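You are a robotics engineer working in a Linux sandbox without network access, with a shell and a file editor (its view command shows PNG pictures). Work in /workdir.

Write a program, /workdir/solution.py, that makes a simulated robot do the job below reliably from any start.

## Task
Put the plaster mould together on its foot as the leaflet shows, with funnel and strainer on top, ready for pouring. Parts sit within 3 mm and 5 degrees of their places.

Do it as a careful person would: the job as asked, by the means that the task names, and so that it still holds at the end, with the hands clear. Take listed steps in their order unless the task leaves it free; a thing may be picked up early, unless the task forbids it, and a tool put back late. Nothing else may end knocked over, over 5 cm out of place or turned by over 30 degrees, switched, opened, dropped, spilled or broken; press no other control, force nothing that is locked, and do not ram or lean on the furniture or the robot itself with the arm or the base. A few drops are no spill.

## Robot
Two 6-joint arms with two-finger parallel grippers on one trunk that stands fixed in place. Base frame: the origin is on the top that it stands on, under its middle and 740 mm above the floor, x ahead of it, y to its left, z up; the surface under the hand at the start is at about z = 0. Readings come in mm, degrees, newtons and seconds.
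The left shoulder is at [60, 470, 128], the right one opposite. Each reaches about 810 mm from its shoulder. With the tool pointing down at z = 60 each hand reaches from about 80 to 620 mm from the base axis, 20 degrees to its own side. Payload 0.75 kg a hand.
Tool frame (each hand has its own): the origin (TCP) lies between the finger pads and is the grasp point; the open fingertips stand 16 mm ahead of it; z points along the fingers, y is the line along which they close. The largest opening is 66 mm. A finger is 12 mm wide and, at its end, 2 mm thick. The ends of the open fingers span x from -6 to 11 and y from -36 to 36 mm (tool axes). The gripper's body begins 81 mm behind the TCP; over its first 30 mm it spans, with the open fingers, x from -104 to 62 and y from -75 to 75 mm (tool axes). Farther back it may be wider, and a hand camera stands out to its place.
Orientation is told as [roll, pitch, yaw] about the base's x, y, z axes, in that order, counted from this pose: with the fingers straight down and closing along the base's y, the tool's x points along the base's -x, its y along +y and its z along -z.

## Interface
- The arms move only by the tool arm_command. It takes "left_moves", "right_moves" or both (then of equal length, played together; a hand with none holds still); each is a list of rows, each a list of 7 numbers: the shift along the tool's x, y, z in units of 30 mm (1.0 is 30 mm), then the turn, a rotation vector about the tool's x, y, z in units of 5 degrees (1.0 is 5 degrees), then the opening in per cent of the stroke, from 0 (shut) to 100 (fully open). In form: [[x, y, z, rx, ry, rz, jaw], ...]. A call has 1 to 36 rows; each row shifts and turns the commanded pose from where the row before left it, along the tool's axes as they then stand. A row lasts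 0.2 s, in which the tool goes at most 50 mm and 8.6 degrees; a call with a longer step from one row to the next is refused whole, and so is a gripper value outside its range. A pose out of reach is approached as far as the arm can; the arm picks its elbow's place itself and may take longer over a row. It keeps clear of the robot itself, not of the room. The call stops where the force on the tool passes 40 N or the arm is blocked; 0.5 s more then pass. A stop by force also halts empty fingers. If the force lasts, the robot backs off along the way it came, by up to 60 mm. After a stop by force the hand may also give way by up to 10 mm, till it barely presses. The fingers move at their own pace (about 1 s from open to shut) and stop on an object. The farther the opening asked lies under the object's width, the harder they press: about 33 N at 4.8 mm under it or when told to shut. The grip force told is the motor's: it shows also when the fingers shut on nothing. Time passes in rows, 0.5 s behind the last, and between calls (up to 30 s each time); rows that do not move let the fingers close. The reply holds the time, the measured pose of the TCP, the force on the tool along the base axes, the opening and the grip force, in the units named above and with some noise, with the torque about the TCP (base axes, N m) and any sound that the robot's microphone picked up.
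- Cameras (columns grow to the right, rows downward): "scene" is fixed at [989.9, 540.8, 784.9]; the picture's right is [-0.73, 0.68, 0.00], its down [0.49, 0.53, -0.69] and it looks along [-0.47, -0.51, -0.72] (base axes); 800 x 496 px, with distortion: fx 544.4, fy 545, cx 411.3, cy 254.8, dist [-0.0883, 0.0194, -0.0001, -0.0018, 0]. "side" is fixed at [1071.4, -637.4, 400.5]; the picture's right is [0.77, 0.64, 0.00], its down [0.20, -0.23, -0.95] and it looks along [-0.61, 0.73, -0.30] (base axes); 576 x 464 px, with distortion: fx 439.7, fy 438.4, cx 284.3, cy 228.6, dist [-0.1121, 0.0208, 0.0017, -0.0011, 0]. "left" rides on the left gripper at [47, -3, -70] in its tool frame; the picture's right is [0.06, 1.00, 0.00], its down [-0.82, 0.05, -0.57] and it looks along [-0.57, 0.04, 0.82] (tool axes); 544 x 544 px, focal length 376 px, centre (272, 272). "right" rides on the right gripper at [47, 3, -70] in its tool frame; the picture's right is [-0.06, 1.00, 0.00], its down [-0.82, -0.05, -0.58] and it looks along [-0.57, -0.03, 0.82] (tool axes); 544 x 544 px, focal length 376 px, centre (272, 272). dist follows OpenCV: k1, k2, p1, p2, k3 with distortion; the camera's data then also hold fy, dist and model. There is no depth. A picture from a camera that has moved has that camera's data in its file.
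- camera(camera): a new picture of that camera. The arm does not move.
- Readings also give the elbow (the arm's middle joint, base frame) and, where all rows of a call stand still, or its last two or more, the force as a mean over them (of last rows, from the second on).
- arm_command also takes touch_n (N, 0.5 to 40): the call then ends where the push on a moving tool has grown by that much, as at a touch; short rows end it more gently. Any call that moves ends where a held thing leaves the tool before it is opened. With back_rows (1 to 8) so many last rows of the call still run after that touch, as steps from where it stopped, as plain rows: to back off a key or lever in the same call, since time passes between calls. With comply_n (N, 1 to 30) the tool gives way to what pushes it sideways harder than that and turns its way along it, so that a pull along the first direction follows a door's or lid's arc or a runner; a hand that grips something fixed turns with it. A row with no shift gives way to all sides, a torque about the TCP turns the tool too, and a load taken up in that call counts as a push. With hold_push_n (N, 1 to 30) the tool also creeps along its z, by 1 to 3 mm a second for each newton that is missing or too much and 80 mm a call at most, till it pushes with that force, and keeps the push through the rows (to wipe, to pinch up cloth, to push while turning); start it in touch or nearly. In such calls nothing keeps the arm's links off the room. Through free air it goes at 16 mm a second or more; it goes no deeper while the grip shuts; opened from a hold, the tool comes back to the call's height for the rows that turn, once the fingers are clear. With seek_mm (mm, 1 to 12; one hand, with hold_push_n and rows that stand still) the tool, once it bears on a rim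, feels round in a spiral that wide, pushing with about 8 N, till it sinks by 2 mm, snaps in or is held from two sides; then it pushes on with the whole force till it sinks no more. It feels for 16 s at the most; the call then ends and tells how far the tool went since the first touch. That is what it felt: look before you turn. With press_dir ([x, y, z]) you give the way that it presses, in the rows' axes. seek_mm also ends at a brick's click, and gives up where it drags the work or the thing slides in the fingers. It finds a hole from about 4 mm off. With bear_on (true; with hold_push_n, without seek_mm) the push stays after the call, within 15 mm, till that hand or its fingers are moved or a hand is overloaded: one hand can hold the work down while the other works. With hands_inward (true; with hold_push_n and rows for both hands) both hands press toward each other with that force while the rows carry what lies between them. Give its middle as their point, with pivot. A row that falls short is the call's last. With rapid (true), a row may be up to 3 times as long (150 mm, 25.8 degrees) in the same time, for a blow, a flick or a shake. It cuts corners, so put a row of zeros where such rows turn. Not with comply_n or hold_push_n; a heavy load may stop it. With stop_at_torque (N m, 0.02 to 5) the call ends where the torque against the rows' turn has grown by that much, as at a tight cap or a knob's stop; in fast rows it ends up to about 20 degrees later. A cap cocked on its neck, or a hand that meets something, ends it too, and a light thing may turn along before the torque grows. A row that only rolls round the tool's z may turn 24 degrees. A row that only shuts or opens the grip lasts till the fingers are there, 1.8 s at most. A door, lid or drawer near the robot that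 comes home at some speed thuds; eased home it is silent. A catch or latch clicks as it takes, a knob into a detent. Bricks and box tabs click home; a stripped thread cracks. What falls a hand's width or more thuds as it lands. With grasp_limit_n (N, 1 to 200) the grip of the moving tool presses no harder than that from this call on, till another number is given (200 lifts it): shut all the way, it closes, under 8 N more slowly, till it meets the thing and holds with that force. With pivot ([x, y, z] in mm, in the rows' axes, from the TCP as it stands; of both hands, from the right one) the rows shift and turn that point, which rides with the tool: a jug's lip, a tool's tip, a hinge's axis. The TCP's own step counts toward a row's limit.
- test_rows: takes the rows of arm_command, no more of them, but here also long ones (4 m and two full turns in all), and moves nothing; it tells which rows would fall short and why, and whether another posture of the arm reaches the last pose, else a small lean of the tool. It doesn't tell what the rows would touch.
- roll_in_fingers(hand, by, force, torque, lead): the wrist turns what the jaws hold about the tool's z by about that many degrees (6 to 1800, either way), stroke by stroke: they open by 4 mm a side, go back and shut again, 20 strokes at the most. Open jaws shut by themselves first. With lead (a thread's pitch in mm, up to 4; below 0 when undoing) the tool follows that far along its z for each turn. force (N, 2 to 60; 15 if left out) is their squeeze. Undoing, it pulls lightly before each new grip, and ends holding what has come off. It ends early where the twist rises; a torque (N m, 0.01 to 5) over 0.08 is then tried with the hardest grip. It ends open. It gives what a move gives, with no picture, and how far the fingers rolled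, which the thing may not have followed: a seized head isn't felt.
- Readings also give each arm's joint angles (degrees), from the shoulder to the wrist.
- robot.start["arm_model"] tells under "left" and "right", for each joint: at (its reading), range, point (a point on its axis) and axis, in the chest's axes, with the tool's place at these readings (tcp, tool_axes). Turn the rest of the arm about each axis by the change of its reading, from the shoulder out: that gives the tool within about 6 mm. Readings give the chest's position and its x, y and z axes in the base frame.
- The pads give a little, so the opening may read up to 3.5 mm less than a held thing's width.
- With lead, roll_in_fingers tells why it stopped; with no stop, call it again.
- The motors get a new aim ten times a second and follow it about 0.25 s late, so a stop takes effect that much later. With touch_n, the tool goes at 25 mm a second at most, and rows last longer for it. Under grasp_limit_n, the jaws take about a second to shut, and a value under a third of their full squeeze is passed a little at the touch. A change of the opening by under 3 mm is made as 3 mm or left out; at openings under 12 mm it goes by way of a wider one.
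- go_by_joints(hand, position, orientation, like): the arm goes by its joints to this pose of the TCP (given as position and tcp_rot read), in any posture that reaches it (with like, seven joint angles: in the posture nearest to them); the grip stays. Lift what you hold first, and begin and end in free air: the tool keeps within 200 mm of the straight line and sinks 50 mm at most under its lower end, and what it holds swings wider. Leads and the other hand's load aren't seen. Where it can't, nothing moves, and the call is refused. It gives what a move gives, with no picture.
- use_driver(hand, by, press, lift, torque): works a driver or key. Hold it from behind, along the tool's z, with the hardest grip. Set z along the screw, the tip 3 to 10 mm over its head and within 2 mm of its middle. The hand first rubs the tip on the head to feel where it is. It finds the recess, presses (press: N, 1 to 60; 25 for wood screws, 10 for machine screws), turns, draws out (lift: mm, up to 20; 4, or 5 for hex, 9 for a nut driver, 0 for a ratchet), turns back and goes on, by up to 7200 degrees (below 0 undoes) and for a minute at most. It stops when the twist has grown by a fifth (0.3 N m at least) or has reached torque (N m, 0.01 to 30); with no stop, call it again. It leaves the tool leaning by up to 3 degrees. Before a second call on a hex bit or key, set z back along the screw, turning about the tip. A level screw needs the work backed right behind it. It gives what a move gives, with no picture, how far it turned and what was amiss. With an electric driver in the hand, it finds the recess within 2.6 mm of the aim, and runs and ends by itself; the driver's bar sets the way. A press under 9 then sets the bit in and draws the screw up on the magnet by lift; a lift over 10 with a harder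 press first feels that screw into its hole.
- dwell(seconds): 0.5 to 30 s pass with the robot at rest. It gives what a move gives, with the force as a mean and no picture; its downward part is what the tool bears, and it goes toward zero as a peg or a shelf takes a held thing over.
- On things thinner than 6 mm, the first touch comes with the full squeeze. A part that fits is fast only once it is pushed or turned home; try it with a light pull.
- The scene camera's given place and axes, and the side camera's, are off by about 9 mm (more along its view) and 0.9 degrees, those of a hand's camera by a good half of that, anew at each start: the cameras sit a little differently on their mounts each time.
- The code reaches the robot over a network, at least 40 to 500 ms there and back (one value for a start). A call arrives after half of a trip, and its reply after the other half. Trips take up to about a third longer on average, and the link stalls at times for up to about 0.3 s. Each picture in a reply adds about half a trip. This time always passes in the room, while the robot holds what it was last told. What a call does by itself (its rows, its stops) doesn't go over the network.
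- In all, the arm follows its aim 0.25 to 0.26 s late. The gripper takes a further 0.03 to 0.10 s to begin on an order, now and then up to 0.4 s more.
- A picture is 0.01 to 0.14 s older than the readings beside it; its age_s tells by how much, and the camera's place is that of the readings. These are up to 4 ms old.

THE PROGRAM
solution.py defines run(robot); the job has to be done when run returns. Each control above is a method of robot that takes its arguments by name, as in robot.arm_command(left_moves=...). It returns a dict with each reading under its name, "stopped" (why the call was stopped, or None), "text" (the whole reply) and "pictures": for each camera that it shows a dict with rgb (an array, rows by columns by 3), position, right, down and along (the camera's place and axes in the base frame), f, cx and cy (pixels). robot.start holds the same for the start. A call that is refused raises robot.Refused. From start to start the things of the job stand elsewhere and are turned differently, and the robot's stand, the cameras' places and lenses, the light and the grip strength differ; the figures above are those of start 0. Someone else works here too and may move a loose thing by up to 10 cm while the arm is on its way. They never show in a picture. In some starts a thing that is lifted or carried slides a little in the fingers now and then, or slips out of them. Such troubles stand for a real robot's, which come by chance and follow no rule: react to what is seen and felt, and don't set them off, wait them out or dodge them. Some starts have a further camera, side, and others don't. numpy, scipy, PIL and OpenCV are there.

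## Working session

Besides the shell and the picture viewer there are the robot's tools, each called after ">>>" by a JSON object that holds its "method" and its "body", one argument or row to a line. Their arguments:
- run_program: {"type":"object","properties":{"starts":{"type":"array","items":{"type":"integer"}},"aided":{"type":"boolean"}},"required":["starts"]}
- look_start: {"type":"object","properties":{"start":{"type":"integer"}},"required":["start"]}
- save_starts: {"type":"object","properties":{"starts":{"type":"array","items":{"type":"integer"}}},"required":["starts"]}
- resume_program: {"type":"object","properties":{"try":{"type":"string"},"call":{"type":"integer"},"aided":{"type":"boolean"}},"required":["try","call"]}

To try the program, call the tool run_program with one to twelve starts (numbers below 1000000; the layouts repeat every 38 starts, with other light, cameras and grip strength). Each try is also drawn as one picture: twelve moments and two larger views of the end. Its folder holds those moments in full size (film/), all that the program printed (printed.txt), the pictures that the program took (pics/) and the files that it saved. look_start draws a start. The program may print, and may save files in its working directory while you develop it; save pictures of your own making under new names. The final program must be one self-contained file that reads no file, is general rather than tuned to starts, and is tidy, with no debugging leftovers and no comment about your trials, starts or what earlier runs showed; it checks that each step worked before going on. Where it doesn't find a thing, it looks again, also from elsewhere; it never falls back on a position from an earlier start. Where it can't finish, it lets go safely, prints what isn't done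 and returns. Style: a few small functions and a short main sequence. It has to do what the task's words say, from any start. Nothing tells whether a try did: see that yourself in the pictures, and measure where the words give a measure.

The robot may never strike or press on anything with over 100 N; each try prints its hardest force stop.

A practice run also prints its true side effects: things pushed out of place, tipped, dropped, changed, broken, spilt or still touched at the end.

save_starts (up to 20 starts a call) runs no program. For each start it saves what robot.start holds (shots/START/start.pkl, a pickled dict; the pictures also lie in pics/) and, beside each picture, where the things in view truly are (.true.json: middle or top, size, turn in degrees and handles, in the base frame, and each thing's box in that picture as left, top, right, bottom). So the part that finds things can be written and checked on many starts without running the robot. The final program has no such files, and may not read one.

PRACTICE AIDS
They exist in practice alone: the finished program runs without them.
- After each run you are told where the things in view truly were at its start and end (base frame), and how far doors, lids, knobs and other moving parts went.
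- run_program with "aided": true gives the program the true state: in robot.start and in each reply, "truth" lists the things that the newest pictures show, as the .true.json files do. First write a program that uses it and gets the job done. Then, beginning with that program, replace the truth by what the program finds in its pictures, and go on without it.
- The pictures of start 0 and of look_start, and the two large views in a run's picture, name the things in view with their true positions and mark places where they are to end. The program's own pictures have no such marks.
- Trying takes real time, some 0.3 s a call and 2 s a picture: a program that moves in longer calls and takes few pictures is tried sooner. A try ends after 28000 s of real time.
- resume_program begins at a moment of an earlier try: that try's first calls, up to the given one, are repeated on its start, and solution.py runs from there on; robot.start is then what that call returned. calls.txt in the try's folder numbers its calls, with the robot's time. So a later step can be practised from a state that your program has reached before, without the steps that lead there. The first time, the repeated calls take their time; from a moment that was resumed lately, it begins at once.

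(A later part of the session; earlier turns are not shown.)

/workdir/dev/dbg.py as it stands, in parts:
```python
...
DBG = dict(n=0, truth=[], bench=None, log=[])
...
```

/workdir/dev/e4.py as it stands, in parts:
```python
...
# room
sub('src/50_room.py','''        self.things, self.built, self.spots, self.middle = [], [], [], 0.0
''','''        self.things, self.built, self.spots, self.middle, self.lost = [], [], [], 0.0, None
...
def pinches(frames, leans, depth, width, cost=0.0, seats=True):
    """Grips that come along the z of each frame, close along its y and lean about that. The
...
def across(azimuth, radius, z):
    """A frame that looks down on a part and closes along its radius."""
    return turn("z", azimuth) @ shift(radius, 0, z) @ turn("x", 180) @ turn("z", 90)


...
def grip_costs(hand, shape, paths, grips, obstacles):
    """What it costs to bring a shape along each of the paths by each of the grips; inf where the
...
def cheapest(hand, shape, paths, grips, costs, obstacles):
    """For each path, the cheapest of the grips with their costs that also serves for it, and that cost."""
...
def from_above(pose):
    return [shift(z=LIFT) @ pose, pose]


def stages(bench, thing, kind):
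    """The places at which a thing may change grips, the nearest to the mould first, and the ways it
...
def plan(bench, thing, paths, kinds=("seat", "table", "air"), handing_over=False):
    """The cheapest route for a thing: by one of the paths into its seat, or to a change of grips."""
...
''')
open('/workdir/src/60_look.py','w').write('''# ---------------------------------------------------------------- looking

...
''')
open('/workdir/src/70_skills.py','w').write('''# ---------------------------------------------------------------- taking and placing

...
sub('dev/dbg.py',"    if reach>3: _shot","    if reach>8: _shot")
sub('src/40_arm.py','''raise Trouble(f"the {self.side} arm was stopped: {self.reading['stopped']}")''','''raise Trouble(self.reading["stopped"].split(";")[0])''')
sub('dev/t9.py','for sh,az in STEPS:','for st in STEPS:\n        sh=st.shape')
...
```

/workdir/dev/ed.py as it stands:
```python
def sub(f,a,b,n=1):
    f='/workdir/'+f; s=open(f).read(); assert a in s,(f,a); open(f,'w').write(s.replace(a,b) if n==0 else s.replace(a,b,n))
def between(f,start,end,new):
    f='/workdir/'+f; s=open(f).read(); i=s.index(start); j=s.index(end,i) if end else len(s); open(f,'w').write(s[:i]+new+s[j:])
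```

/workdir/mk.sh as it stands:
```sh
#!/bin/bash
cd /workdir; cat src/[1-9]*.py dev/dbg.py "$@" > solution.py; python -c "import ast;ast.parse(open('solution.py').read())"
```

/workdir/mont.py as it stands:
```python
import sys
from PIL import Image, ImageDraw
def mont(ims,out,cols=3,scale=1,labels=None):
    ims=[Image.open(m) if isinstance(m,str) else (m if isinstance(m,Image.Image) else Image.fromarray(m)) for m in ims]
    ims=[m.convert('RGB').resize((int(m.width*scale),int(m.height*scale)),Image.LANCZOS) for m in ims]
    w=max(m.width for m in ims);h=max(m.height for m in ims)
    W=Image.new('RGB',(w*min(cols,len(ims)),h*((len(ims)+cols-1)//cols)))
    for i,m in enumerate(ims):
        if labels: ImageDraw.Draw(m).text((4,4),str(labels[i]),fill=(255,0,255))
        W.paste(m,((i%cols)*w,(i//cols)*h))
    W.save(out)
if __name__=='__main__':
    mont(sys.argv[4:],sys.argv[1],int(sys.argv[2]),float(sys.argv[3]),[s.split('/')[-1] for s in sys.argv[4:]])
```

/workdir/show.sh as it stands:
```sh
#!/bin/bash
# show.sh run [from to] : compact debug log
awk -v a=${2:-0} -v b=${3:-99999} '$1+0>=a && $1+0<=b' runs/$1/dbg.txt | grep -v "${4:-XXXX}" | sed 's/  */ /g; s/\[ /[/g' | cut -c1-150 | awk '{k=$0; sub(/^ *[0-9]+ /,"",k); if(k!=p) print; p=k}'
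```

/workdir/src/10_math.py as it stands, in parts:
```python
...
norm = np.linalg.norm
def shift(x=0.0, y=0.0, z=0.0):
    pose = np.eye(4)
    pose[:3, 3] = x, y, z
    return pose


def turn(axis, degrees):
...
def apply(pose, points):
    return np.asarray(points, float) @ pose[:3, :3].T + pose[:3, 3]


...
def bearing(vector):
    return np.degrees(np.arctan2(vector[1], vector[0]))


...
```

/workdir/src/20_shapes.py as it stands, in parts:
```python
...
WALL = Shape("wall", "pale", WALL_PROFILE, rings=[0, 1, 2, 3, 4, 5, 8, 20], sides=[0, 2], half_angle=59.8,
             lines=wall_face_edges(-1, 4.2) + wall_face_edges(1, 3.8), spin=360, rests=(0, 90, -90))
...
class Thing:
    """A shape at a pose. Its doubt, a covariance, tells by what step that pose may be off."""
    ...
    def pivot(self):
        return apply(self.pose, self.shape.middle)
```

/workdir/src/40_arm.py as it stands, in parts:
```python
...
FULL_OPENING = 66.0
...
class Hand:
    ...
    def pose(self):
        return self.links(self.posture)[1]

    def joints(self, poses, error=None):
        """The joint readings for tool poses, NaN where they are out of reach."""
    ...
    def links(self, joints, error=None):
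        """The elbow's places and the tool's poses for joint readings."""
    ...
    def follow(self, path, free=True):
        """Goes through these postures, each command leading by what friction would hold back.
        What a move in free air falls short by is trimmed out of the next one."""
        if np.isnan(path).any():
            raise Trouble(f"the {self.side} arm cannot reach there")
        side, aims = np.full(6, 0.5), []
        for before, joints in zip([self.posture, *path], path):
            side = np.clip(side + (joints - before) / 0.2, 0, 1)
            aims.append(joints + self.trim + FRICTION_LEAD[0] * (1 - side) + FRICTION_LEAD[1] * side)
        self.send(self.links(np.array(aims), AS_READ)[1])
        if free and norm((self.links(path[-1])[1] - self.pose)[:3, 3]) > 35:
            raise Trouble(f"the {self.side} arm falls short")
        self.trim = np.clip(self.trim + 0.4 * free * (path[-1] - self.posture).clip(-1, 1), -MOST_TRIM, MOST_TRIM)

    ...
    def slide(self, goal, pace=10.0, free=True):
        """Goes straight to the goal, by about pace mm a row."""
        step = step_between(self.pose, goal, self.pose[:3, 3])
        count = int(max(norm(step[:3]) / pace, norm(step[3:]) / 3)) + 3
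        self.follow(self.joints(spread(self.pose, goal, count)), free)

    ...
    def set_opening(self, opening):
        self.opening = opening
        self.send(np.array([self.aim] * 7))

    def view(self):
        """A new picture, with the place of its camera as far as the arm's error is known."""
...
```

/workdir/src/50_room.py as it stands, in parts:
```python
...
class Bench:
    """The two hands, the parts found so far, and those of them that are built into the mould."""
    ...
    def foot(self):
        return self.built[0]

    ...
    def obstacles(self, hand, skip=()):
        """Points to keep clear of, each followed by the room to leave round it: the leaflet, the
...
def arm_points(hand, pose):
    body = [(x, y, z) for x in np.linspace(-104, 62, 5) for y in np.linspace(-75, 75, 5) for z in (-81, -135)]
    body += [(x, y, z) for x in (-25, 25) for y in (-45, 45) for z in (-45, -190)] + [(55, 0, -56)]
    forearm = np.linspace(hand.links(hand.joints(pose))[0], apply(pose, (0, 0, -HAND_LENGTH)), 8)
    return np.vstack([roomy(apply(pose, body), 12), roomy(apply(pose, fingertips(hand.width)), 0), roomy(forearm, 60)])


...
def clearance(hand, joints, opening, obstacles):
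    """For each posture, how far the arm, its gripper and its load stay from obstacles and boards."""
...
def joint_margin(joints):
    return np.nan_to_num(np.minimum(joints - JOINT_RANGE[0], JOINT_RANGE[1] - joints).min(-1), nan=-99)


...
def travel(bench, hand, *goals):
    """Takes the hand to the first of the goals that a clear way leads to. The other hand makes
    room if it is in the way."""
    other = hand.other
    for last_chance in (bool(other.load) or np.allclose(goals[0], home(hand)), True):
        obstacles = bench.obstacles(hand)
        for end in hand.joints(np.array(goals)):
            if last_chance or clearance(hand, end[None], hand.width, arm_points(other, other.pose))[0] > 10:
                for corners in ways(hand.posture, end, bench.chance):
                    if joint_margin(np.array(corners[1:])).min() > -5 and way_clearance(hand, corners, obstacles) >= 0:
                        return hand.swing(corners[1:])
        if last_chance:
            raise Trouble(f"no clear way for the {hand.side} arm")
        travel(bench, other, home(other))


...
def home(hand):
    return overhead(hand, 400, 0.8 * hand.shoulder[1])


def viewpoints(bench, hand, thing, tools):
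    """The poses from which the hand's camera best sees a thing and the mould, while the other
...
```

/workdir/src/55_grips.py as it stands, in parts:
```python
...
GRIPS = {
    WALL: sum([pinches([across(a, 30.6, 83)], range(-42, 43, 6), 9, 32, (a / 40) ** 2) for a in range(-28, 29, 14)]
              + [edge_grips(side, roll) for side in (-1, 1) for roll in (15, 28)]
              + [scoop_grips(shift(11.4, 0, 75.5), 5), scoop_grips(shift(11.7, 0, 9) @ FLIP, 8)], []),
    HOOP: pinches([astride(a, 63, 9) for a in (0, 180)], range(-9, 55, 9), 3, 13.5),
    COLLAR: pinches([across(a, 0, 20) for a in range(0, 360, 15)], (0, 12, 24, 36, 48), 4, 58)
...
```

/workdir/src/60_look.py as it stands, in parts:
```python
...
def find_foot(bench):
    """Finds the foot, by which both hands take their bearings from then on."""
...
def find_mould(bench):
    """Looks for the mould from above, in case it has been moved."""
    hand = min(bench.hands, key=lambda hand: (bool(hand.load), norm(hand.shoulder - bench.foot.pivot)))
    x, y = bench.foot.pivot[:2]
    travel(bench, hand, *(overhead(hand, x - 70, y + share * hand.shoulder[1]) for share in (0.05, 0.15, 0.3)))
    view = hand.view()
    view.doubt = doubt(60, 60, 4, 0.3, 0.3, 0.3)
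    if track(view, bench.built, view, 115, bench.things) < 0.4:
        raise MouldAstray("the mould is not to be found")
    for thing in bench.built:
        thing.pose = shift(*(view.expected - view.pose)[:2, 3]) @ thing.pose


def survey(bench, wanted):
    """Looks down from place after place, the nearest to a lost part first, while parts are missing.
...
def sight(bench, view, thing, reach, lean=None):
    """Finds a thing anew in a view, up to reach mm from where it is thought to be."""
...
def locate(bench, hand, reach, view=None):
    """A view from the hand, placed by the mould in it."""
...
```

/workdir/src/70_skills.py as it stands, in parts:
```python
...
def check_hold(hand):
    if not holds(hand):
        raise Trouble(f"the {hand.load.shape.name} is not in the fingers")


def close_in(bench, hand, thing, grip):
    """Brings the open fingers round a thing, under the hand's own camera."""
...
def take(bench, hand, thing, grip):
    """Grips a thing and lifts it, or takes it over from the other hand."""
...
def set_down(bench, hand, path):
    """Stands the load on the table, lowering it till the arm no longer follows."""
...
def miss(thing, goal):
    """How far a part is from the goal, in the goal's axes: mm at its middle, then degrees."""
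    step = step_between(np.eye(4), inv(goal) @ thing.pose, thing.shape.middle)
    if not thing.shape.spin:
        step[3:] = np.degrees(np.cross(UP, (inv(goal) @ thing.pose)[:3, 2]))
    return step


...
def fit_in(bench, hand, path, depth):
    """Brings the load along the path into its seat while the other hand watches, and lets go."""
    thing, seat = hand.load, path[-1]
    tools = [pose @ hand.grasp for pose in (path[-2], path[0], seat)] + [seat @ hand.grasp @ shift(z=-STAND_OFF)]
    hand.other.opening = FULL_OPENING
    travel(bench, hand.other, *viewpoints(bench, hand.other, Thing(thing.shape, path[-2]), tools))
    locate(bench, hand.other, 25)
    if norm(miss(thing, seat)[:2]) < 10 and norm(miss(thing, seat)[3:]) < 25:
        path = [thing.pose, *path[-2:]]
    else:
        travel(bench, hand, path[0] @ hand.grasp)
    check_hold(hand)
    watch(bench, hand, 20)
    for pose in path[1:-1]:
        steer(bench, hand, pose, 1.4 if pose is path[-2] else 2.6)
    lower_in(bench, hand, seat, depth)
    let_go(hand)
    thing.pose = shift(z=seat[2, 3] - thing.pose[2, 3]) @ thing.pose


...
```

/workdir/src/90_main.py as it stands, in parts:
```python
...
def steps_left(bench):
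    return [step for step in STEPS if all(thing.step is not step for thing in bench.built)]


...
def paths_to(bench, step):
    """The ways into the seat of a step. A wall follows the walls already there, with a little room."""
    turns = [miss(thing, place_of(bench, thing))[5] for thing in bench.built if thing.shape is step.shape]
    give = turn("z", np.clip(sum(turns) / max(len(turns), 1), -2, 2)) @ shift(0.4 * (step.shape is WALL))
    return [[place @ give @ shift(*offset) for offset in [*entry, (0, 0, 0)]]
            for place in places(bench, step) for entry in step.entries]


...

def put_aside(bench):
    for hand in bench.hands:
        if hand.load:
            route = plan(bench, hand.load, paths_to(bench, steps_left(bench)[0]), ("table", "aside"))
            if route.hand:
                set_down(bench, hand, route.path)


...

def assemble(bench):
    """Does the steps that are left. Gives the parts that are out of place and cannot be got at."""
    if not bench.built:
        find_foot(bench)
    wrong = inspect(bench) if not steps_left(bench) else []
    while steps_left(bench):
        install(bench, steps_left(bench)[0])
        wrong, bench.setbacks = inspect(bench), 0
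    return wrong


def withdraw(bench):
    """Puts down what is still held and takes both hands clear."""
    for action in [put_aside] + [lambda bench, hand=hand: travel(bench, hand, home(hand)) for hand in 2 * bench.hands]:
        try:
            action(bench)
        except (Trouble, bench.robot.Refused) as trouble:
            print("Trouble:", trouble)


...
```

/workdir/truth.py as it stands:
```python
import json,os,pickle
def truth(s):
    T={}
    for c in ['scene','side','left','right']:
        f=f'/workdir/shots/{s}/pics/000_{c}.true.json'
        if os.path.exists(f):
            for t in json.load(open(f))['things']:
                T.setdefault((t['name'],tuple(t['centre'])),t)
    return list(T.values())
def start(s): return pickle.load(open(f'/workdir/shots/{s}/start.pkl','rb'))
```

```bash
cd /workdir && ls runs/016_start10 | head -150 | tr '\n' ' '; ./show.sh 016_start10 150 420 "  at \|built\|locate\|survey" | head -90
```

```text
calls.txt d001_survey.jpg d002_locate.jpg d003_locate.jpg d003_survey.jpg d004_survey.jpg d005_survey.jpg d006_survey.jpg d007_sight.jpg d008_sight.jpg d009_sight.jpg d010_sight.jpg d011_locate.jpg d012_sight.jpg d013_sight.jpg d014_sight.jpg d015_sight.jpg d016_sight.jpg d017_sight.jpg d018_sight.jpg d019_locate.jpg d020_sight.jpg d021_sight.jpg d022_sight.jpg d023_sight.jpg d024_sight.jpg d025_sight.jpg d026_measure.jpg d027_measure.jpg d028_sight.jpg d029_sight.jpg d030_sight.jpg d031_sight.jpg d032_locate.jpg d033_sight.jpg d034_sight.jpg d035_sight.jpg d036_sight.jpg d037_sight.jpg d038_measure.jpg d039_measure.jpg d040_sight.jpg d041_sight.jpg d042_sight.jpg d043_sight.jpg d044_sight.jpg d045_sight.jpg d046_sight.jpg d047_sight.jpg d048_locate.jpg d048_survey.jpg d049_sight.jpg d050_sight.jpg d051_sight.jpg d052_sight.jpg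 d053_sight.jpg d054_locate.jpg d055_locate.jpg d055_survey.jpg d056_sight.jpg d057_sight.jpg d058_sight.jpg d059_sight.jpg d060_locate.jpg d060_survey.jpg d061_sight.jpg d062_sight.jpg d063_sight.jpg d064_sight.jpg d065_locate.jpg d065_survey.jpg d066_sight.jpg d067_sight.jpg d068_sight.jpg d069_sight.jpg d070_sight.jpg d071_sight.jpg d072_sight.jpg d073_sight.jpg d074_sight.jpg d075_sight.jpg d076_sight.jpg d077_locate.jpg d078_locate.jpg d078_survey.jpg d079_sight.jpg d080_sight.jpg d081_sight.jpg d082_sight.jpg d083_sight.jpg d084_sight.jpg d085_sight.jpg d086_sight.jpg d087_sight.jpg d088_sight.jpg d089_locate.jpg d090_sight.jpg d091_sight.jpg d092_sight.jpg d093_sight.jpg d094_sight.jpg d095_sight.jpg d096_measure.jpg d097_measure.jpg d098_sight.jpg d099_sight.jpg d100_sight.jpg d101_sight.jpg d102_locate.jpg d103_sight.jpg d104_sight.jpg d105_sight.jpg d106_sight.jpg d107_measure.jpg d108_measure.jpg d109_sight.jpg d110_sight.jpg d111_sight.jpg d112_sight.jpg d113_locate.jpg d114_sight.jpg d115_sight.jpg d116_sight.jpg d117_sight.jpg d118_measure.jpg d119_measure.jpg d120_sight.jpg d121_sight.jpg d122_sight.jpg d123_sight.jpg d124_sight.jpg d125_sight.jpg d126_sight.jpg d127_sight.jpg d128_locate.jpg d130_sight.jpg dbg.txt film film.png log.pkl moves.pkl pics printed.txt solution.py  157 sight 15 wall 0.76 moved [-3.9 0. 4.6 -0.7 0.5 -1.7] est-true [-0.8 4.4 4. ] yaw -0.6 truetilt 0
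 160 sight 16 wall 0.77 moved [-0. -0. -0.3 -0.1 -0. -0. ] est-true [-0.8 4.4 3.7] yaw -0.7 truetilt 0
 163 sight 17 wall 0.72 moved [0.3 0.4 -0.1 0.1 0. 0. ] est-true [-0.5 4.8 3.6] yaw -0.6 truetilt 0
 166 jaw right 0 -> 31.4
 168 sight 18 wall 0.72 moved [0.4 -0.5 1. 0. 0.2 1.2] est-true [-0.3 4.4 3.3] yaw -0.6 truetilt 1
 168 PLAN wall seat right cost 0.00 grip az 12 lean 18 goal [477. -23.3 20. ] yaw 120.0 tilt 0.0 call 54
 180 sight 20 wall 0.83 moved [-1. -6. -2.7 0.2 0.1 1.1] est-true [0.5 0.2 0.9] yaw 0.1 truetilt 0
 186 sight 21 wall 0.82 moved [-1.2 -0.6 -0.1 -0.2 -0.1 -0.2] est-true [-1. -0.6 0.3] yaw -0.2 truetilt 0
 188 sight 22 wall 0.86 moved [0.7 0. -0.1 0. 0.2 -0.1] est-true [-0.3 -0.6 0.3] yaw -0.4 truetilt 0
 190 sight 23 wall 0.85 moved [-0.3 -0.1 -0. 0. -0.1 0. ] est-true [-0.2 -0.2 0.3] yaw -0.0 truetilt 0
 194 sight 24 wall 0.82 moved [0.5 -0.1 0.6 -0.2 0.2 0.2] est-true [-0. -0.2 -0.1] yaw 0.4 truetilt 1
 196 sight 25 wall 0.81 moved [-0.4 -1. -0.2 -0.9 0.8 -0.2] est-true [0.8 0.4 0.4] yaw -0.4 truetilt 0
 199 jaw right 45 -> 45.2
 202 PLAN wall seat right cost 0.98 grip az 18 lean 18 goal [477. -24. 20.] yaw -120.3 tilt 0.0 call 75
 208 sight 28 wall 0.80 moved [0.5 -2.2 -0. 0.1 0.3 1.4] est-true [-3.6 1.9 -1.1] yaw 0.6 truetilt 0
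 210 sight 29 wall 0.82 moved [-0.4 -0.7 0. -0.7 0.2 0. ] est-true [-3.9 1.2 -1.1] yaw 0.7 truetilt 0
 213 sight 30 wall 0.86 moved [0.2 0.2 -0.4 0. -0.8 0.3] est-true [-3.7 1.4 -1.5] yaw 1.0 truetilt 0
 216 jaw right 0 -> 31.4
 218 sight 31 wall 0.91 moved [0.5 -0.1 0.8 0.4 -0.2 1.3] est-true [-3. 1.5 -2. ] yaw 1.1 truetilt 0
 218 PLAN wall seat right cost 0.22 grip az 18 lean 18 goal [477. -24. 20.] yaw -120.3 tilt 0.0 call 84
 230 sight 33 wall 0.81 moved [2.9 -2.7 0.4 -0.8 -1. -1. ] est-true [1.2 1.1 1. ] yaw -0.4 truetilt 2
 235 sight 34 wall 0.82 moved [-0.9 -0.5 0.1 -0.6 0.4 0.1] est-true [1.3 0.7 0.2] yaw -0.3 truetilt 1
 237 sight 35 wall 0.83 moved [-0.1 -0.1 -0.1 -0. 0.1 -0.1] est-true [1.5 0.7 0.7] yaw -0.3 truetilt 0
 240 sight 36 wall 0.80 moved [0.1 -0. -0.2 0.1 -0. -0. ] est-true [0.6 1.4 0.8] yaw -0.5 truetilt 0
 242 sight 37 wall 0.78 moved [-0.5 -1.1 -0.3 -0.1 0.4 0.6] est-true [0.2 -0.2 0.1] yaw 0.4 truetilt 0
 246 jaw right 45 -> 45.2
 249 PLAN wall table right cost 3.16 grip az 8 lean 6 goal [350.4 -120. 0. ] yaw 0.0 tilt 0.0 call 102
 267 sight 40 wall 0.85 moved [2.1 -1.8 0.4 0.1 0.1 1. ] est-true [-2.5 -0.1 -1.5] yaw 0.3 truetilt 0
 272 sight 41 wall 0.81 moved [0.3 0.1 0.2 0.2 -0.2 0. ] est-true [-2.1 -0.1 -1.2] yaw 0.3 truetilt 0
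 275 sight 42 wall 0.73 moved [0.1 -0.3 -0.2 -0.3 0.2 0. ] est-true [-2. -0.4 -1.4] yaw 0.3 truetilt 0
 278 jaw right 0 -> 30.2
 280 sight 43 wall 0.70 moved [0.3 -0.9 4.1 -0.2 -0.5 -1.7] est-true [-1.9 -0.1 -1.3] yaw 0.7 truetilt 0
 280 PLAN wall table right cost 3.12 grip az 8 lean 6 goal [350.4 -120. 0. ] yaw 0.0 tilt 0.0 call 114
 293 sight 44 wall 0.76 moved [1.3 -3.4 0.1 -3.1 1.9 0.1] est-true [-0.5 1. 0.1] yaw 0.4 truetilt 5
 304 jaw right 44 -> 43.9
 306 PLAN wall seat right cost 1.49 grip az -29 lean 30 goal [477.6 -23.7 20. ] yaw 0.2 tilt 0.0 call 123
 310 sight 45 wall 0.77 moved [-1.3 -1.7 -1.3 -0.2 0. -0.6] est-true [-1.3 -0.7 -0.9] yaw 0.6 truetilt 0
 312 sight 46 wall 0.75 moved [-0.3 0.1 0.2 -0. -0.1 0.1] est-true [-1.6 -0.6 -0.7] yaw 0.7 truetilt 0
 315 sight 47 wall 0.71 moved [-0.2 0.2 0.2 0. 0. 0.1] est-true [-1.8 -0.5 -0.5] yaw 0.8 truetilt 0
 318 jaw right 0 -> 30.6
 318 STOPPED arm_command stopped in row 5 (right hand): the held thing left the tool; the commanded pose is now the measured one
 320 TROUBLE stopped in row 5 (right hand): the held thing left the tool call 131
 322 jaw left 66 -> 65.9
 325 jaw right 0 -> 0.0
 327 jaw right 14 -> 14.1
 338 foot [477.2 -23.7 0. ] yaw 0.0 tilt 0.0 0.70 est-true [0. 0. 0.] yaw 0.0 truetilt 0
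 338 funnel [465.6 212.3 70.9] yaw -180.0 tilt 179.9 0.83 est-true [-0.6 1.9 -3.1] yaw 0.0 truetilt 180
 338 strainer [370.3 370.6 10.4] yaw 63.6 tilt 3.3 0.86 est-true [5.1 6.2 1.2] yaw -2.4 truetilt 0
 338 collar [520. 336.4 9.5] yaw -0.0 tilt 0.0 0.86 est-true [3.8 1.1 -0.2] yaw 0.0 truetilt 0
 338 hoop [596.8 227.5 9.5] yaw 97.9 tilt 0.6 0.90 est-true [0.5 -2.7 -0.5] yaw -2.1 truetilt 0
 338 wall [339.2 -159.6 1. ] yaw 7.9 tilt 3.8 0.67 est-true [1.1 -3.4 0.9] yaw -0.1 truetilt 0
 338 PLAN wall seat right cost 1.64 grip az -29 lean 30 goal [477.6 -23.7 20. ] yaw 0.2 tilt 0.0 call 138
 349 sight 49 wall 0.78 moved [-1.8 2.9 -1.7 3.8 0.2 0.5] est-true [-0.7 -0.6 -0.9] yaw 0.3 truetilt 0
 351 sight 50 wall 0.73 moved [-0.4 -0. 0.4 -0. -0. 0. ] est-true [-1.1 -0.6 -0.5] yaw 0.4 truetilt 0
 355 sight 51 wall 0.74 moved [-0.3 0.2 -0. 0.1 0. 0. ] est-true [-1.4 -0.4 -0.5] yaw 0.4 truetilt 0
 357 sight 52 wall 0.74 moved [0.1 0.2 0.1 -0. -0.1 0. ] est-true [-1.3 -0.3 -0.4] yaw 0.4 truetilt 0
 360 jaw right 0 -> 30.2
 362 sight 53 wall 0.76 moved [0.3 0.5 0.1 0.1 0.6 -1.1] est-true [-1.3 0.2 -0.6] yaw 0.2 truetilt 0
 362 PLAN wall seat right cost 0.00 grip az -29 lean 30 goal [477.6 -23.7 20. ] yaw 0.2 tilt 0.0 call 150
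 366 STOPPED arm_command stopped in row 8 (right hand): the held thing left the tool; the commanded pose is now the measured one
 369 TROUBLE stopped in row 8 (right hand): the held thing left the tool call 153
 372 jaw left 66 -> 65.9
 374 jaw right 0 -> 0.0
 376 jaw right 14 -> 14.1
 386 foot [477.2 -23.7 0. ] yaw 0.0 tilt 0.0 0.69 est-true [0. 0. 0.] yaw 0.0 truetilt 0
 386 funnel [465.6 212.3 70.9] yaw -180.0 tilt 179.9 0.83 est-true [-0.6 1.9 -3.1] yaw 0.0 truetilt 180
 386 strainer [370.3 370.6 10.4] yaw 63.6 tilt 3.3 0.86 est-true [5.1 6.2 1.2] yaw -2.4 truetilt 0
 386 collar [520. 336.4 9.5] yaw -0.0 tilt 0.0 0.86 est-true [3.8 1.1 -0.2] yaw 0.0 truetilt 0
 386 hoop [596.8 227.5 9.5] yaw 97.9 tilt 0.6 0.90 est-true [0.5 -2.7 -0.5] yaw -2.1 truetilt 0
 386 wall [371. -107.2 50.8] yaw -5.1 tilt 89.2 0.71 est-true [1. -0.3 2.3] yaw 48.9 truetilt 90
 386 PLAN wall table right cost 9.51 grip az -58 lean 48 goal [510.4 -140. 0. ] yaw 0.0 tilt 0.0 call 159
 396 sight 56 wall 0.73 moved [-0.8 1. -2. 0.4 0.6 -0.4] est-true [0.2 0.7 0.4] yaw 108.5 truetilt 90
 400 sight 57 wall 0.72 moved [-0.2 -0.1 -0.5 -0. 0. -0.1] est-true [-0. 0.5 -0.1] yaw 108.4 truetilt 90
 405 sight 58 wall 0.63 moved [-0.6 0.2 0.3 0. -0. 0.1] est-true [-0.7 0.7 0.2] yaw 109.9 truetilt 90
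 409 sight 59 wall 0.63 moved [-0.5 0.3 -0. -0.1 0. 0.8] est-true [-1.2 0. 0.1] yaw 108.1 truetilt 90
 415 jaw right 0 -> 23.4
 415 STOPPED arm_command stopped in row 5 (right hand): the held thing left the tool; the commanded pose is now the measured one
 418 TROUBLE stopped in row 5 (right hand): the held thing left the tool call 176
 420 jaw left 66 -> 65.9
```

```bash
cd /workdir/runs/016_start10 && python ../../mont.py ../../v/m.png 3 0.55 d047_sight.jpg d052_sight.jpg d053_sight.jpg d075_sight.jpg d076_sight.jpg d018_sight.jpg; grep -n "" calls.txt | sed -n 125,156p | cut -c1-200
```

```text
125:125 310.0 s camera
126:126 312.1 s arm_command
127:127 312.4 s camera
128:128 314.7 s arm_command
129:129 314.9 s camera
130:130 317.8 s arm_command
131:131 320.4 s arm_command
132:132 322.5 s arm_command
133:133 324.7 s arm_command
134:134 327.1 s arm_command
135:135 329.5 s arm_command
136:136 337.5 s arm_command
137:137 338.4 s arm_command
138:138 338.7 s camera
139:139 348.9 s arm_command
140:140 349.2 s camera
141:141 351.4 s arm_command
142:142 351.6 s camera
143:143 353.8 s arm_command
144:144 355.2 s arm_command
145:145 355.4 s camera
146:146 357.1 s arm_command
147:147 357.4 s camera
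148:148 360.2 s arm_command
149:149 362.0 s arm_command
150:150 362.3 s camera
151:151 365.8 s arm_command
152:152 366.0 s camera
153:153 369.3 s arm_command
154:154 371.5 s arm_command
155:155 373.7 s arm_command
156:156 376.0 s arm_command
```

View /workdir/v/m.png

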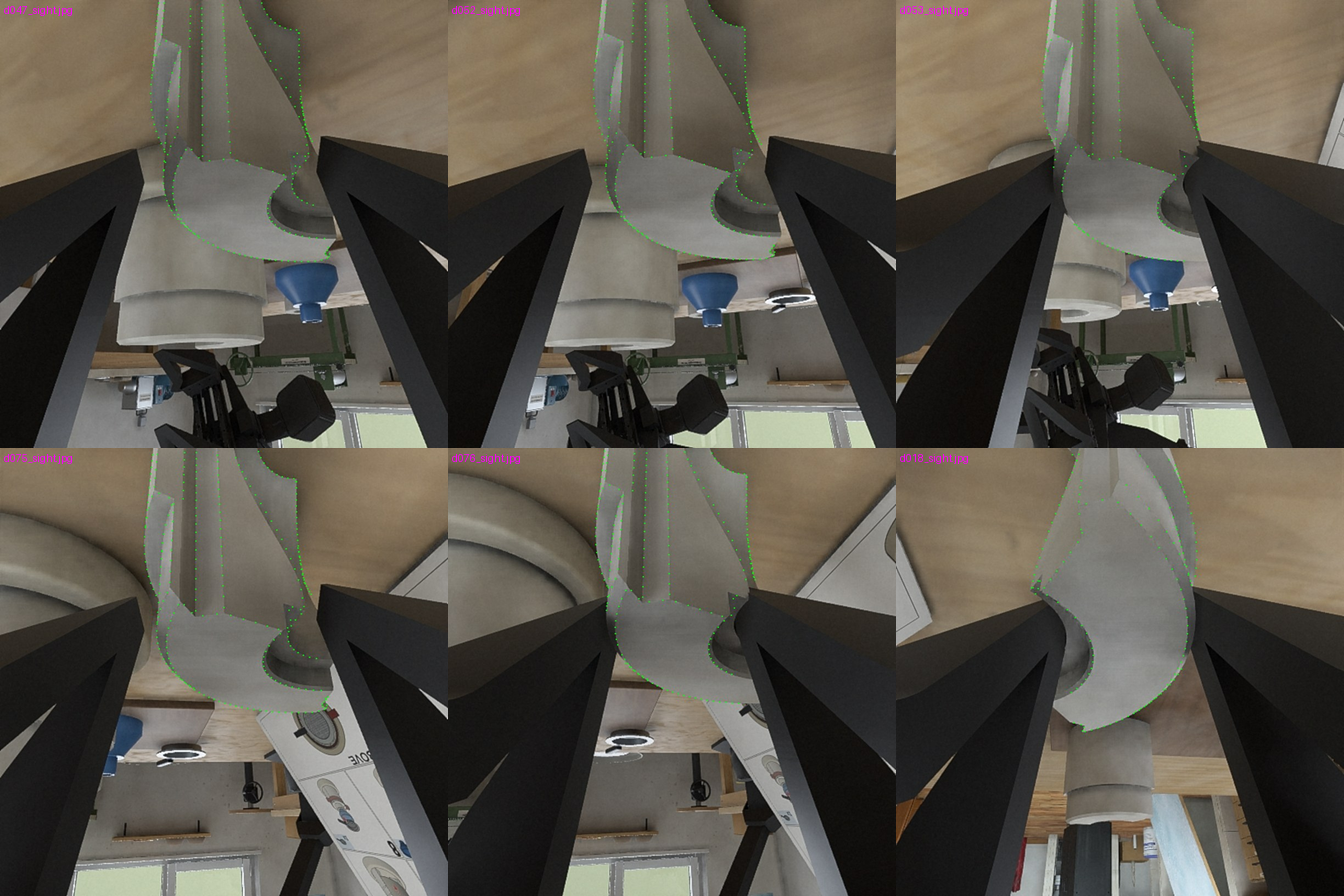

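```bash
cd /workdir && grep -n "falls short\|farther" runs/016_start4/dbg.txt runs/016_start4/printed.txt | head -5 | cut -c1-330; cat dev/mv.py; grep -B6 -m1 "falls short" runs/016_start4/dbg.txt | cut -c1-200
```

```text
runs/016_start4/dbg.txt:145:  507 TROUBLE the left arm falls short call 209
runs/016_start4/printed.txt:2:Trouble: the left arm falls short
runs/016_start4/printed.txt:3:Trouble: row 1 steps farther than a row can; nothing moved
runs/016_start4/printed.txt:4:Trouble: row 1 steps farther than a row can; nothing moved
runs/016_start4/printed.txt:5:Trouble: row 1 steps farther than a row can; nothing moved
from lib import *
M=pickle.load(open(f'../runs/{sys.argv[1]}/moves.pkl','rb'));a,b=map(int,sys.argv[2:4])
np.set_printoptions(precision=0)
for m in M:
    if a<=m['call']<=b: print(m['call'],m['side'][0],len(m['path']),m['load'],'from',m['q0'],'to',m['path'][-1],'miss',m['got']-m['path'][-1],'at',m['read'][:3,3],'F',np.array(m['F']))
  458 PLAN funnel seat right cost 0.00 grip az -103 lean 36 goal [473.5 -19.3 114. ] yaw 0.0 tilt 0.0 call 196
  465  locate 75 left [ -0.7   0.3   0.2   4.1   1.4   0.4   4.1 -16.8   2.4] [0.67, 0.67, 0.0, 0.78, 0.5, 0.77]
  496 TROUBLE the mould is not where it was call 204
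  499  jaw left 66 -> 65.5
  501  jaw right 0 -> 3.8
  502  sight 77 funnel 0.88 moved [-0.8  1.9  2.   0.1 -0.1 -0. ] est-true [0.4 1.7 6.5] yaw 0.0 truetilt 2
  507 TROUBLE the left arm falls short call 209
```

```bash
cd /workdir/dev && python mv.py 016_start4 196 215; cat lib.py | head -30
```

```text
197 l 29 None from [ -8.  41.  80. -88.  98.  30.] to [-14.  40.  71. -99.  91. -65.] miss [-0.  0. -0.  0. -0. -1.] at [527. 153. 234.] F [-14.   3.   1.]
201 l 77 None from [-14.  41.  71. -98.  91. -65.] to [-19. -24. 104.  10.  61. 161.] miss [ 1. -0.  1. -1. -1.  1.] at [402. 387. 319.] F [-2.  1. -3.]
203 r 46 funnel from [ 55.  38.  61.  24.  34. -29.] to [  55.   34.   47.  -29.   81. -124.] miss [ 0.  0. -1.  0.  0. -0.] at [465. -54. 221.] F [ -9. -15.  -6.]
207 r 5 funnel from [  55.   35.   46.  -29.   81. -125.] to [  55.   37.   38.  -28.   87. -128.] miss [-0. -0.  1.  0. -1.  0.] at [463. -53. 242.] F [ -9. -14.  -7.]
import sys,glob,pickle,time
sys.path.insert(0,'/workdir')
from truth import truth,start
from mont import mont
for f in sorted(glob.glob('/workdir/src/[1-8]*.py')): exec(compile(open(f).read(),f,'exec'))
SH={'mould foot':(FOOT,(0,0,15),0),'mould wall':(WALL,(12.6,25.2,45),60),'mould hoop':(HOOP,(0,0,9),0),'pouring collar':(COLLAR,(0,0,15.25),0),'slip funnel':(FUNNEL,(0,0,32),0),'slip strainer':(STRAINER,(26,0,10.5),0)}
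def tthing(t):
    sh,c,y=SH[t['name']]
    R=turn('z',t['yaw'])@turn('x',180 if t['tilt']>170 else 0)
    return Thing(sh,shift(*t['centre'])@R@shift(*-np.array(c))@turn('z',y))
def tthings(tr,flat=True): return [tthing(t) for t in tr if t['name'] in SH and (not flat or t['tilt'] in(0,180))]
def overlay(view,things,size=None,crop=True,col=(0,255,0)):
    U=[view.project(apply(t.pose,visible_edges(view,t,things)[:,:3])) for t in things];uv=np.vstack(U)
    if size and crop and len(uv): c=(uv.min(0)+uv.max(0))/2;k=size/((uv.max(0)-uv.min(0)).max()+24);S=(size,size)
    else: k=(size or view.size[0])/view.size[0];c=(view.size-1)/2;S=tuple((view.size*k).astype(int).tolist())
    o=np.array(S)/2-k*c
    im=cv2.warpAffine(view.rgb,np.array([[k,0,o[0]],[0,k,o[1]]]),S,flags=cv2.INTER_CUBIC)
    for q in uv*k+o: cv2.circle(im,tuple(np.round(q*16).astype(int).tolist()),11,col,-1,cv2.LINE_AA,4)
    return im
def readpose(r,side): return shift(*r[side+'_position'])@make_pose(Rotation.from_euler('xyz',r[side+'_tcp_rot'],degrees=True).as_matrix()@np.diag([-1.,1,-1]),(0,0,0))
np.set_printoptions(suppress=True,linewidth=200,precision=2)
def load_log(run):
    return pickle.load(open(f'/workdir/runs/{run}/log.pkl','rb'))
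def log_view(run,e):
    f=[None]+sorted([x for x in glob.glob(f'/workdir/runs/{run}/pics/*.png') if '/000_' not in x],key=lambda x:int(x.split('/')[-1].split('_')[0]))
    v=View(dict(e['meta'],rgb=cv2.imread(f[e['n']])[...,::-1])); v.pose=e['pose'];v.doubt=e.get('doubt');v.number=e['n']
    v.blockers=[Thing(Gripper(w,m),p) for w,m,p in e['blockers']]; return v
SHAPES={s.name:s for s in (FOOT,WALL,HOOP,COLLAR,FUNNEL,STRAINER)}
def survey_views():
    for s,rgb,pose,focus,centre,bl in pickle.load(open('/workdir/dev/survey_views.pkl','rb')):
```

```bash
cd /workdir/dev && cat t9.py | head -30; cat > t23.py <<'E'
from lib import *
class R: pass
r=R(); r.start=start(0); b=Bench(r)
np.set_printoptions(precision=0)
for fy in (-10,40,90):
  print('fy',fy)
  for h in b.hands:
    if (fy>0)!=(h.side=='left') and fy!=-10: continue
    for az in (0,7,14,21,28):
        row=[]
        for lean in (18,24,30,36,42,48,54):
            best=(-99,0)
            for g in pinches([across(a,30.6,83) for a in (az,-az)],(lean,-lean),9,32):
                seat=shift(470,fy,20); P=[seat,seat@shift(48,0,28),seat@shift(14,0,20)]
                js=np.array([h.joints(p@g.pose) for p in (P[0],P[2])])
                m=joint_margin(js).min()
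                if m>best[0]: best=(m,js[:,2].min())
            row.append('%3.0f/%3.0f'%best)
        print('  ',h.side[0],'az',az,' '.join(row))
E
python t23.py
```

```text
from lib import *
exec(open('../src/90_main.py').read())
class Rb: pass
for s in map(int,sys.argv[1:]):
    rb=Rb();rb.start=start(s);b=Bench(rb);T=tthings(truth(s),False);b.things=T
    b.built=[t for t in T if t.shape is FOOT];b.foot.pose=shift(*b.foot.pose[:3,3]);b.middle=b.foot.pose[1,3]
    b.spots=[(x,y) for x in range(340,620,20) for y in range(-560,561,20) if abs(y-b.middle)<120]
    for h in b.hands:
        p=home(h);h.reading=dict(h.reading);h.reading[h.side+'_position']=p[:3,3];h.reading[h.side+'_tcp_rot']=Rotation.from_matrix(p[:3,:3]*[-1,1,-1]).as_euler('xyz',degrees=True)
    print(s,b.middle,end=': ')
    for st in STEPS:
        sh=st.shape
        P=paths_to(b,st);t=min([t for t in b.things if t.shape is sh and t not in b.built],key=lambda t:norm(t.pivot-b.foot.pivot));t0=time.time()
        try: r=plan(b,t,P);print(sh.name[:3],r.kind,r.hand.side[0],'%.1f'%r.cost,'' if r.kind=='seat' else r.path[-1][:3,3].round(),'%.0fs'%(time.time()-t0),end=' | ')
        except Trouble as e: print(e,end=' | ')
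        t.pose=P[0][-1];t.step=st;b.built.append(t)
    print()
fy -10
   l az 0 -99/  0 -99/  0 -99/  0  -1/ 29  11/ 41  19/ 49  21/ 55
   l az 7 -99/  0 -99/  0  -5/ 25  11/ 41  21/ 51  24/ 58  25/ 64
   l az 14 -99/  0 -99/  0   7/ 37  19/ 49  26/ 58  28/ 65  24/ 69
   l az 21 -99/  0  -3/ 27  14/ 44  24/ 55  28/ 63  22/ 68  17/ 74
   l az 28 -99/  0   5/ 35  15/ 45  26/ 56  24/ 65  15/ 72   9/ 78
   r az 0 -99/  0 -99/  0  -4/ 26  10/ 40  19/ 49  22/ 55  23/ 60
   r az 7 -99/  0 -14/ 16   8/ 38  19/ 49  25/ 57  27/ 63  28/ 68
   r az 14 -99/  0   2/ 32  16/ 46  26/ 56  29/ 63  28/ 67  25/ 73
   r az 21 -99/  0   9/ 39  21/ 52  28/ 58  28/ 66  21/ 73  17/ 78
   r az 28  -4/ 26  10/ 40  23/ 53  30/ 62  23/ 70  15/ 77   9/ 82
fy 40
   l az 0 -99/  0   0/ 30  12/ 42  21/ 51  25/ 57  26/ 63  27/ 67
   l az 7  -9/ 21  10/ 40  20/ 50  27/ 58  29/ 64  30/ 70  31/ 74
   l az 14   2/ 32  16/ 46  26/ 56  30/ 64  32/ 70  29/ 74  26/ 79
   l az 21   9/ 39  21/ 51  28/ 58  32/ 66  27/ 73  21/ 79  18/ 84
   l az 28  10/ 44  22/ 52  31/ 62  30/ 70  21/ 77  15/ 83  10/ 88
fy 90
   l az 0  13/ 43  21/ 51  27/ 57  30/ 63  31/ 68  32/ 72  32/ 74
   l az 7  18/ 48  26/ 56  31/ 63  33/ 69  35/ 74  35/ 78  36/ 81
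   l az 14  22/ 52  31/ 61  34/ 68  36/ 74  33/ 77  30/ 82  29/ 87
   l az 21  23/ 56  32/ 62  36/ 70  33/ 76  27/ 82  23/ 87  21/ 91
   l az 28  26/ 56  34/ 65  36/ 73  28/ 80  21/ 86  16/ 91  14/ 96
```

```bash
cd /workdir && cat > dev/fix1.py <<'E'
from ed import *
sub('src/40_arm.py','''        if free and norm((self.links(path[-1])[1] - self.pose)[:3, 3]) > 35:
            raise''','''        if free and norm((self.links(path[-1])[1] - self.pose)[:3, 3]) > 35:
            self.aim = self.read_pose
            raise''')
sub('src/50_room.py','''            if last_chance or clearance(hand, end[None], hand.width, arm_points(other, other.pose))[0] > 10:''',
'''            if clearance(hand, end[None], hand.width, arm_points(other, other.pose))[0] > (3 if last_chance else 10):''')
sub('src/60_look.py','''    x, y = bench.foot.pivot[:2]
    travel(bench, hand, *(overhead''','''    x, y = bench.foot.pivot[:2]
    travel(bench, hand.other, home(hand.other))
    travel(bench, hand, *(overhead''')
sub('src/70_skills.py','''    hand.other.opening = FULL_OPENING
    travel(bench, hand.other, *viewpoints(bench, hand.other, Thing(thing.shape, path[-2]), tools))
    locate(bench, hand.other, 25)
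    if norm(miss(thing, seat)[:2]) < 10 and norm(miss(thing, seat)[3:]) < 25:
        path = [thing.pose, *path[-2:]]
    else:
        travel(bench, hand, path[0] @ hand.grasp)
    check_hold(hand)
''','''    if norm(miss(thing, seat)[:2]) < 10 and norm(miss(thing, seat)[3:]) < 25:
        path = [thing.pose, *path[-2:]]
    else:
        travel(bench, hand, path[0] @ hand.grasp)
    hand.other.opening = FULL_OPENING
    travel(bench, hand.other, *viewpoints(bench, hand.other, Thing(thing.shape, path[-2]), tools))
    locate(bench, hand.other, 25)
    check_hold(hand)
''')
between('src/90_main.py','def put_aside','def assemble','''def attempt(bench, action, *arguments):
    """Does something that the job can go on without."""
    try:
        action(bench, *arguments)
    except (Trouble, bench.robot.Refused) as trouble:
        print("Trouble:", trouble)


def put_aside(bench):
    for hand in bench.hands:
        if hand.load:
            route = plan(bench, hand.load, paths_to(bench, steps_left(bench)[0]), ("table", "aside"))
            if route.hand:
                set_down(bench, hand, route.path)


def recover(bench, trouble):
    bench.setbacks += 1
    for hand in bench.hands:
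        attempt(bench, back_off, hand)
    if isinstance(trouble, MouldAstray):
        find_mould(bench)
    if bench.setbacks % 4 == 0:
        put_aside(bench)


''')
between('src/90_main.py','    for action in [put_aside]','\n\ndef run','''    attempt(bench, put_aside)
    for hand in 2 * bench.hands:
        attempt(bench, travel, hand, home(hand))
''')
E
cd dev && python fix1.py && cd .. && cat > dev/x_grip.py <<'E'

def wall_truth():
    p=DBG['W'].pivot
    t=min([t for t in DBG['truth'] if t['name']=='mould wall'],key=lambda t:norm(t['centre']-p)); return np.array([*t['centre'],t['yaw'],t['tilt']],float)
def assemble(bench):
    find_foot(bench); survey(bench,WALL); hand=bench.hands[1]
    thing=max([t for t in bench.loose if t.shape is WALL],key=lambda t:-norm(t.pivot-(400,-250,0))); DBG['W']=thing
    spots=stages(bench,thing,'table')[0]; print(spots)
    spot=min(spots,key=lambda s:norm(np.subtract(s,(380,-200,0))))
    ob=bench.obstacles(None,[thing])
    def cost(pose,g): return grip_costs(hand,WALL,[from_above(pose)],[g],ob)[0,0]
    for az,lean,depth in TESTS:
        gs=pinches([across(az,30.6,83)],[lean],depth,32)
        if min(cost(thing.pose,g) for g in gs)>0.5:
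            poses=[shift(*spot)@turn('z',y)@WALL.rests[0] for y in range(0,360,15)]
            ok=[from_above(p) for p in poses if min(cost(p,g) for g in gs)<0.3]
            G=[g for g in GRIPS[WALL] if g.cost<0.7]
            c0=grip_costs(hand,WALL,[from_above(thing.pose)],G,ob)[0]+[g.cost for g in G]
            ch,tot=cheapest(hand,WALL,ok,G,c0,ob)
            if not np.isfinite(tot.min()): print(az,lean,'skipped'); continue
            take(bench,hand,thing,ch[tot.argmin()]); set_down(bench,hand,ok[tot.argmin()])
        g=min(gs,key=lambda g:cost(thing.pose,g))
        close_in(bench,hand,thing,g); hand.set_opening(0); w=hand.width
        hand.slide(shift(z=16)@hand.pose); hand.view(); t0=wall_truth(); out=[]
        for f in (16,11,8,6,4.5,3.3,2.4,1.6):
            r=bench.robot.arm_command(right_moves=[[0]*7]*6,grasp_limit_n=f); hand.reading=r; hand.view(); d=wall_truth()-t0
            out.append('%g(%.0f):%.0f/%.0f'%(f,r['right_grip_force'],d[2],d[4]))
            if d[2]<-4 or abs(d[4])>6: break
        print('az',az,'lean',lean,'depth',depth,'w',w,'z %.0f'%t0[2],' '.join(out))
        hand.opening=46; hand.reading=bench.robot.arm_command(right_moves=[[0]*6+[70]]*6,grasp_limit_n=200)
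        hand.slide(hand.pose@shift(z=-45)); sight(bench,hand.view(),thing,20)
    return []
TESTS=[(0,0,9),(0,0,12),(-28,-30,9),(-28,30,9),(-28,0,9),(-14,36,9),(-14,-36,9),(0,42,9),(0,42,12),(28,30,9),(28,-30,9)]
E
./mk.sh dev/x_grip.py; python - <<'E'
import sys; sys.path.insert(0,'/workdir/dev')
from lib import *
for az,lean in ((-28,30),(-28,-30)):
    g=pinches([across(az,30.6,83)],[lean],9,32)[0]; print(az,lean,bearing(g.pose[:3,3]),g.pose[:3,2],apply(g.pose,(3.6,0,16)))
E
```

```text
-28 30 -15.79689241441336 [-0.23 -0.44 -0.87] [ 24.91 -18.34  75.21]
-28 -30 -28.715801521556358 [ 0.23  0.44 -0.87] [ 29.13 -10.39  75.21]
```

>>> {"method": "run_program", "body": {
  "starts": [3],
  "aided": true
}}

```text
start 3: the program ran to its end; ended at 1296 s after 628 calls; force stops 0; side effects: none; picture: runs/017_start3/film.png
truly, at the start (base frame, mm): mould foot middle [473.0, -58.0, 15.0], turned 90.0 degrees; mould wall middle [591.0, -402.0, 55.0], turned 105.0 degrees; mould wall middle [497.0, -299.0, 55.0], turned -170.0 degrees; mould wall middle [394.0, -397.0, 55.0], turned 50.0 degrees; mould hoop middle [590.0, 195.0, 19.0], turned 100.0 degrees; pouring collar middle [510.0, 300.0, 25.0], turned 90.0 degrees; slip funnel middle [460.0, 175.0, 42.0], turned 180.0 degrees; slip strainer middle [352.0, 280.0, 21.0], turned 93.0 degrees; mould leaflet middle [171.0, -40.0, 133.0], turned 90.0 degrees; mould fittings board middle [495.0, 230.0, 5.0], turned 90.0 degrees; mould wall board middle [495.0, -350.0, 5.0], turned 90.0 degrees
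truly, at the end (base frame, mm): mould foot middle [473.0, -58.0, 15.0], turned 90.0 degrees; mould wall middle [591.0, -402.0, 55.0], turned 105.0 degrees; mould wall middle [374.0, -205.0, 23.0], turned -88.0 degrees; mould wall middle [394.0, -397.0, 55.0], turned 50.0 degrees; mould hoop middle [590.0, 195.0, 19.0], turned 100.0 degrees; pouring collar middle [510.0, 300.0, 25.0], turned 90.0 degrees; slip funnel middle [460.0, 175.0, 42.0], turned 180.0 degrees; slip strainer middle [352.0, 280.0, 21.0], turned 93.0 degrees; mould wall board middle [495.0, -350.0, 5.0], turned 90.0 degrees; mould fittings board middle [495.0, 230.0, 5.0], turned 90.0 degrees
11(10):2/0 8(10):2/0 6(7):3/0 4.5(7):3/0 3.3(4):3/0 2.4(4):4/0 1.6(4):4/0
az 0 lean 0 depth 12 w 30.6 z 70 16(17):2/1 11(10):3/1 8(10):3/1 6(7):3/1 4.5(6):4/1 3.3(3):4/1 2.4(4):5/1 1.6(4):5/1
az -28 lean -30 depth 9 w 30.4 z 70 16(17):1/0 11(10):2/0 8(10):2/0 6(7):2/1 4.5(7):3/1 3.3(3):1/8
az -28 lean 30 depth 9 w 31.4 z 70 16(17):2/0 11(9):-3/29
Trouble: the wall is not where it was
[(np.int64(400), np.int64(-160), 0), (np.int64(360), np.int64(-100), 0), (np.int64(360), np.int64(-140), 0), (np.int64(360), np.int64(-180), 0), (np.int64(560), np.int64(-160), 0), (np.int64(360), np.int64(0), 0), (np.int64(600), np.int64(-100), 0), (np.int64(380), np.int64(40), 0), (np.int64(600), np.int64(-20), 0), (np.int64(600), np.int64(-140), 0), (np.int64(580), np.int64(20), 0), (np.int64(520), np.int64(-480), 0), (np.int64(480), np.int64(-500), 0), (np.int64(520), np.int64(-520), 0), (np.int64(580), np.int64(-520), 0), (np.int64(600), np.int64(-560), 0), (np.int64(580), np.int64(420), 0), (np.int64(560), np.int64(460), 0), (np.int64(600), np.int64(460), 0)]
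az 0 lean 0 depth 9 w 30.4 z 71 16(17):1/0 11(10):2/0 8(10):3/0 6(7):3/0 4.5(7):3/0 3.3(4):4/1 2.4(4):4/1 1.6(4):4/1
az 0 lean 0 depth 12 w 29.8 z 70 16(17):1/0 11(11):3/1 8(10):3/1 6(7):4/1 4.5(6):4/1 3.3(3):5/1 2.4(4):5/1 1.6(4):5/1
az -28 lean -30 depth 9 w 30.4 z 61 16(17):1/0 11(11):2/0 8(11):2/0 6(6):2/1 4.5(7):3/1 3.3(4):-1/16
az -28 lean 30 depth 9 w 31.2 z 63 16(17):2/0 11(10):2/0 8(10):3/0 6(7):2/8
az -28 lean 0 depth 9 w 31.2 z 54 16(17):0/0 11(10):1/0 8(10):1/0 6(7):1/0 4.5(7):1/1 3.3(3):0/7
Trouble: the wall is not where it was
[(np.int64(400), np.int64(-160), 0), (np.int64(360), np.int64(-100), 0), (np.int64(360), np.int64(-140), 0), (np.int64(360), np.int64(-180), 0), (np.int64(560), np.int64(-160), 0), (np.int64(360), np.int64(0), 0), (np.int64(600), np.int64(-100), 0), (np.int64(380), np.int64(40), 0), (np.int64(600), np.int64(-20), 0), (np.int64(580), np.int64(20), 0), (np.int64(600), np.int64(-140), 0), (np.int64(520), np.int64(-480), 0), (np.int64(480), np.int64(-500), 0), (np.int64(520), np.int64(-520), 0), (np.int64(580), np.int64(-520), 0), (np.int64(600), np.int64(-560), 0), (np.int64(580), np.int64(420), 0), (np.int64(560), np.int64(460), 0), (np.int64(600), np.int64(460), 0)]
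0 0 skipped
0 0 skipped
-28 -30 skipped
-28 30 skipped
-28 0 skipped
-14 36 skipped
-14 -36 skipped
0 42 skipped
0 42 skipped
28 30 skipped
28 -30 skipped
Not in place: wall, wall, wall, hoop, collar, funnel, strainer
```

```bash
cd /workdir && sed -i 's/^TESTS=.*/TESTS=[(0,0,9),(0,42,9),(0,42,12),(-14,-36,9),(-14,-36,12),(-7,-42,11),(-28,-30,9),(-28,-30,9),(-28,-30,12)]/; s/; print(spots)//; s/^def assemble(bench):/def assemble(bench):\n    if not TESTS: return []/; s/for az,lean,depth in TESTS:/while TESTS:\n        az,lean,depth=TESTS.pop(0)/; s/for f in (16,11,8,6,4.5,3.3,2.4,1.6)/for f in (16,10,6,3.3)/; s/    find_foot(bench); survey/    bench.built or find_foot(bench); survey/' dev/x_grip.py && ./mk.sh dev/x_grip.py
```

```text
(no output)
```

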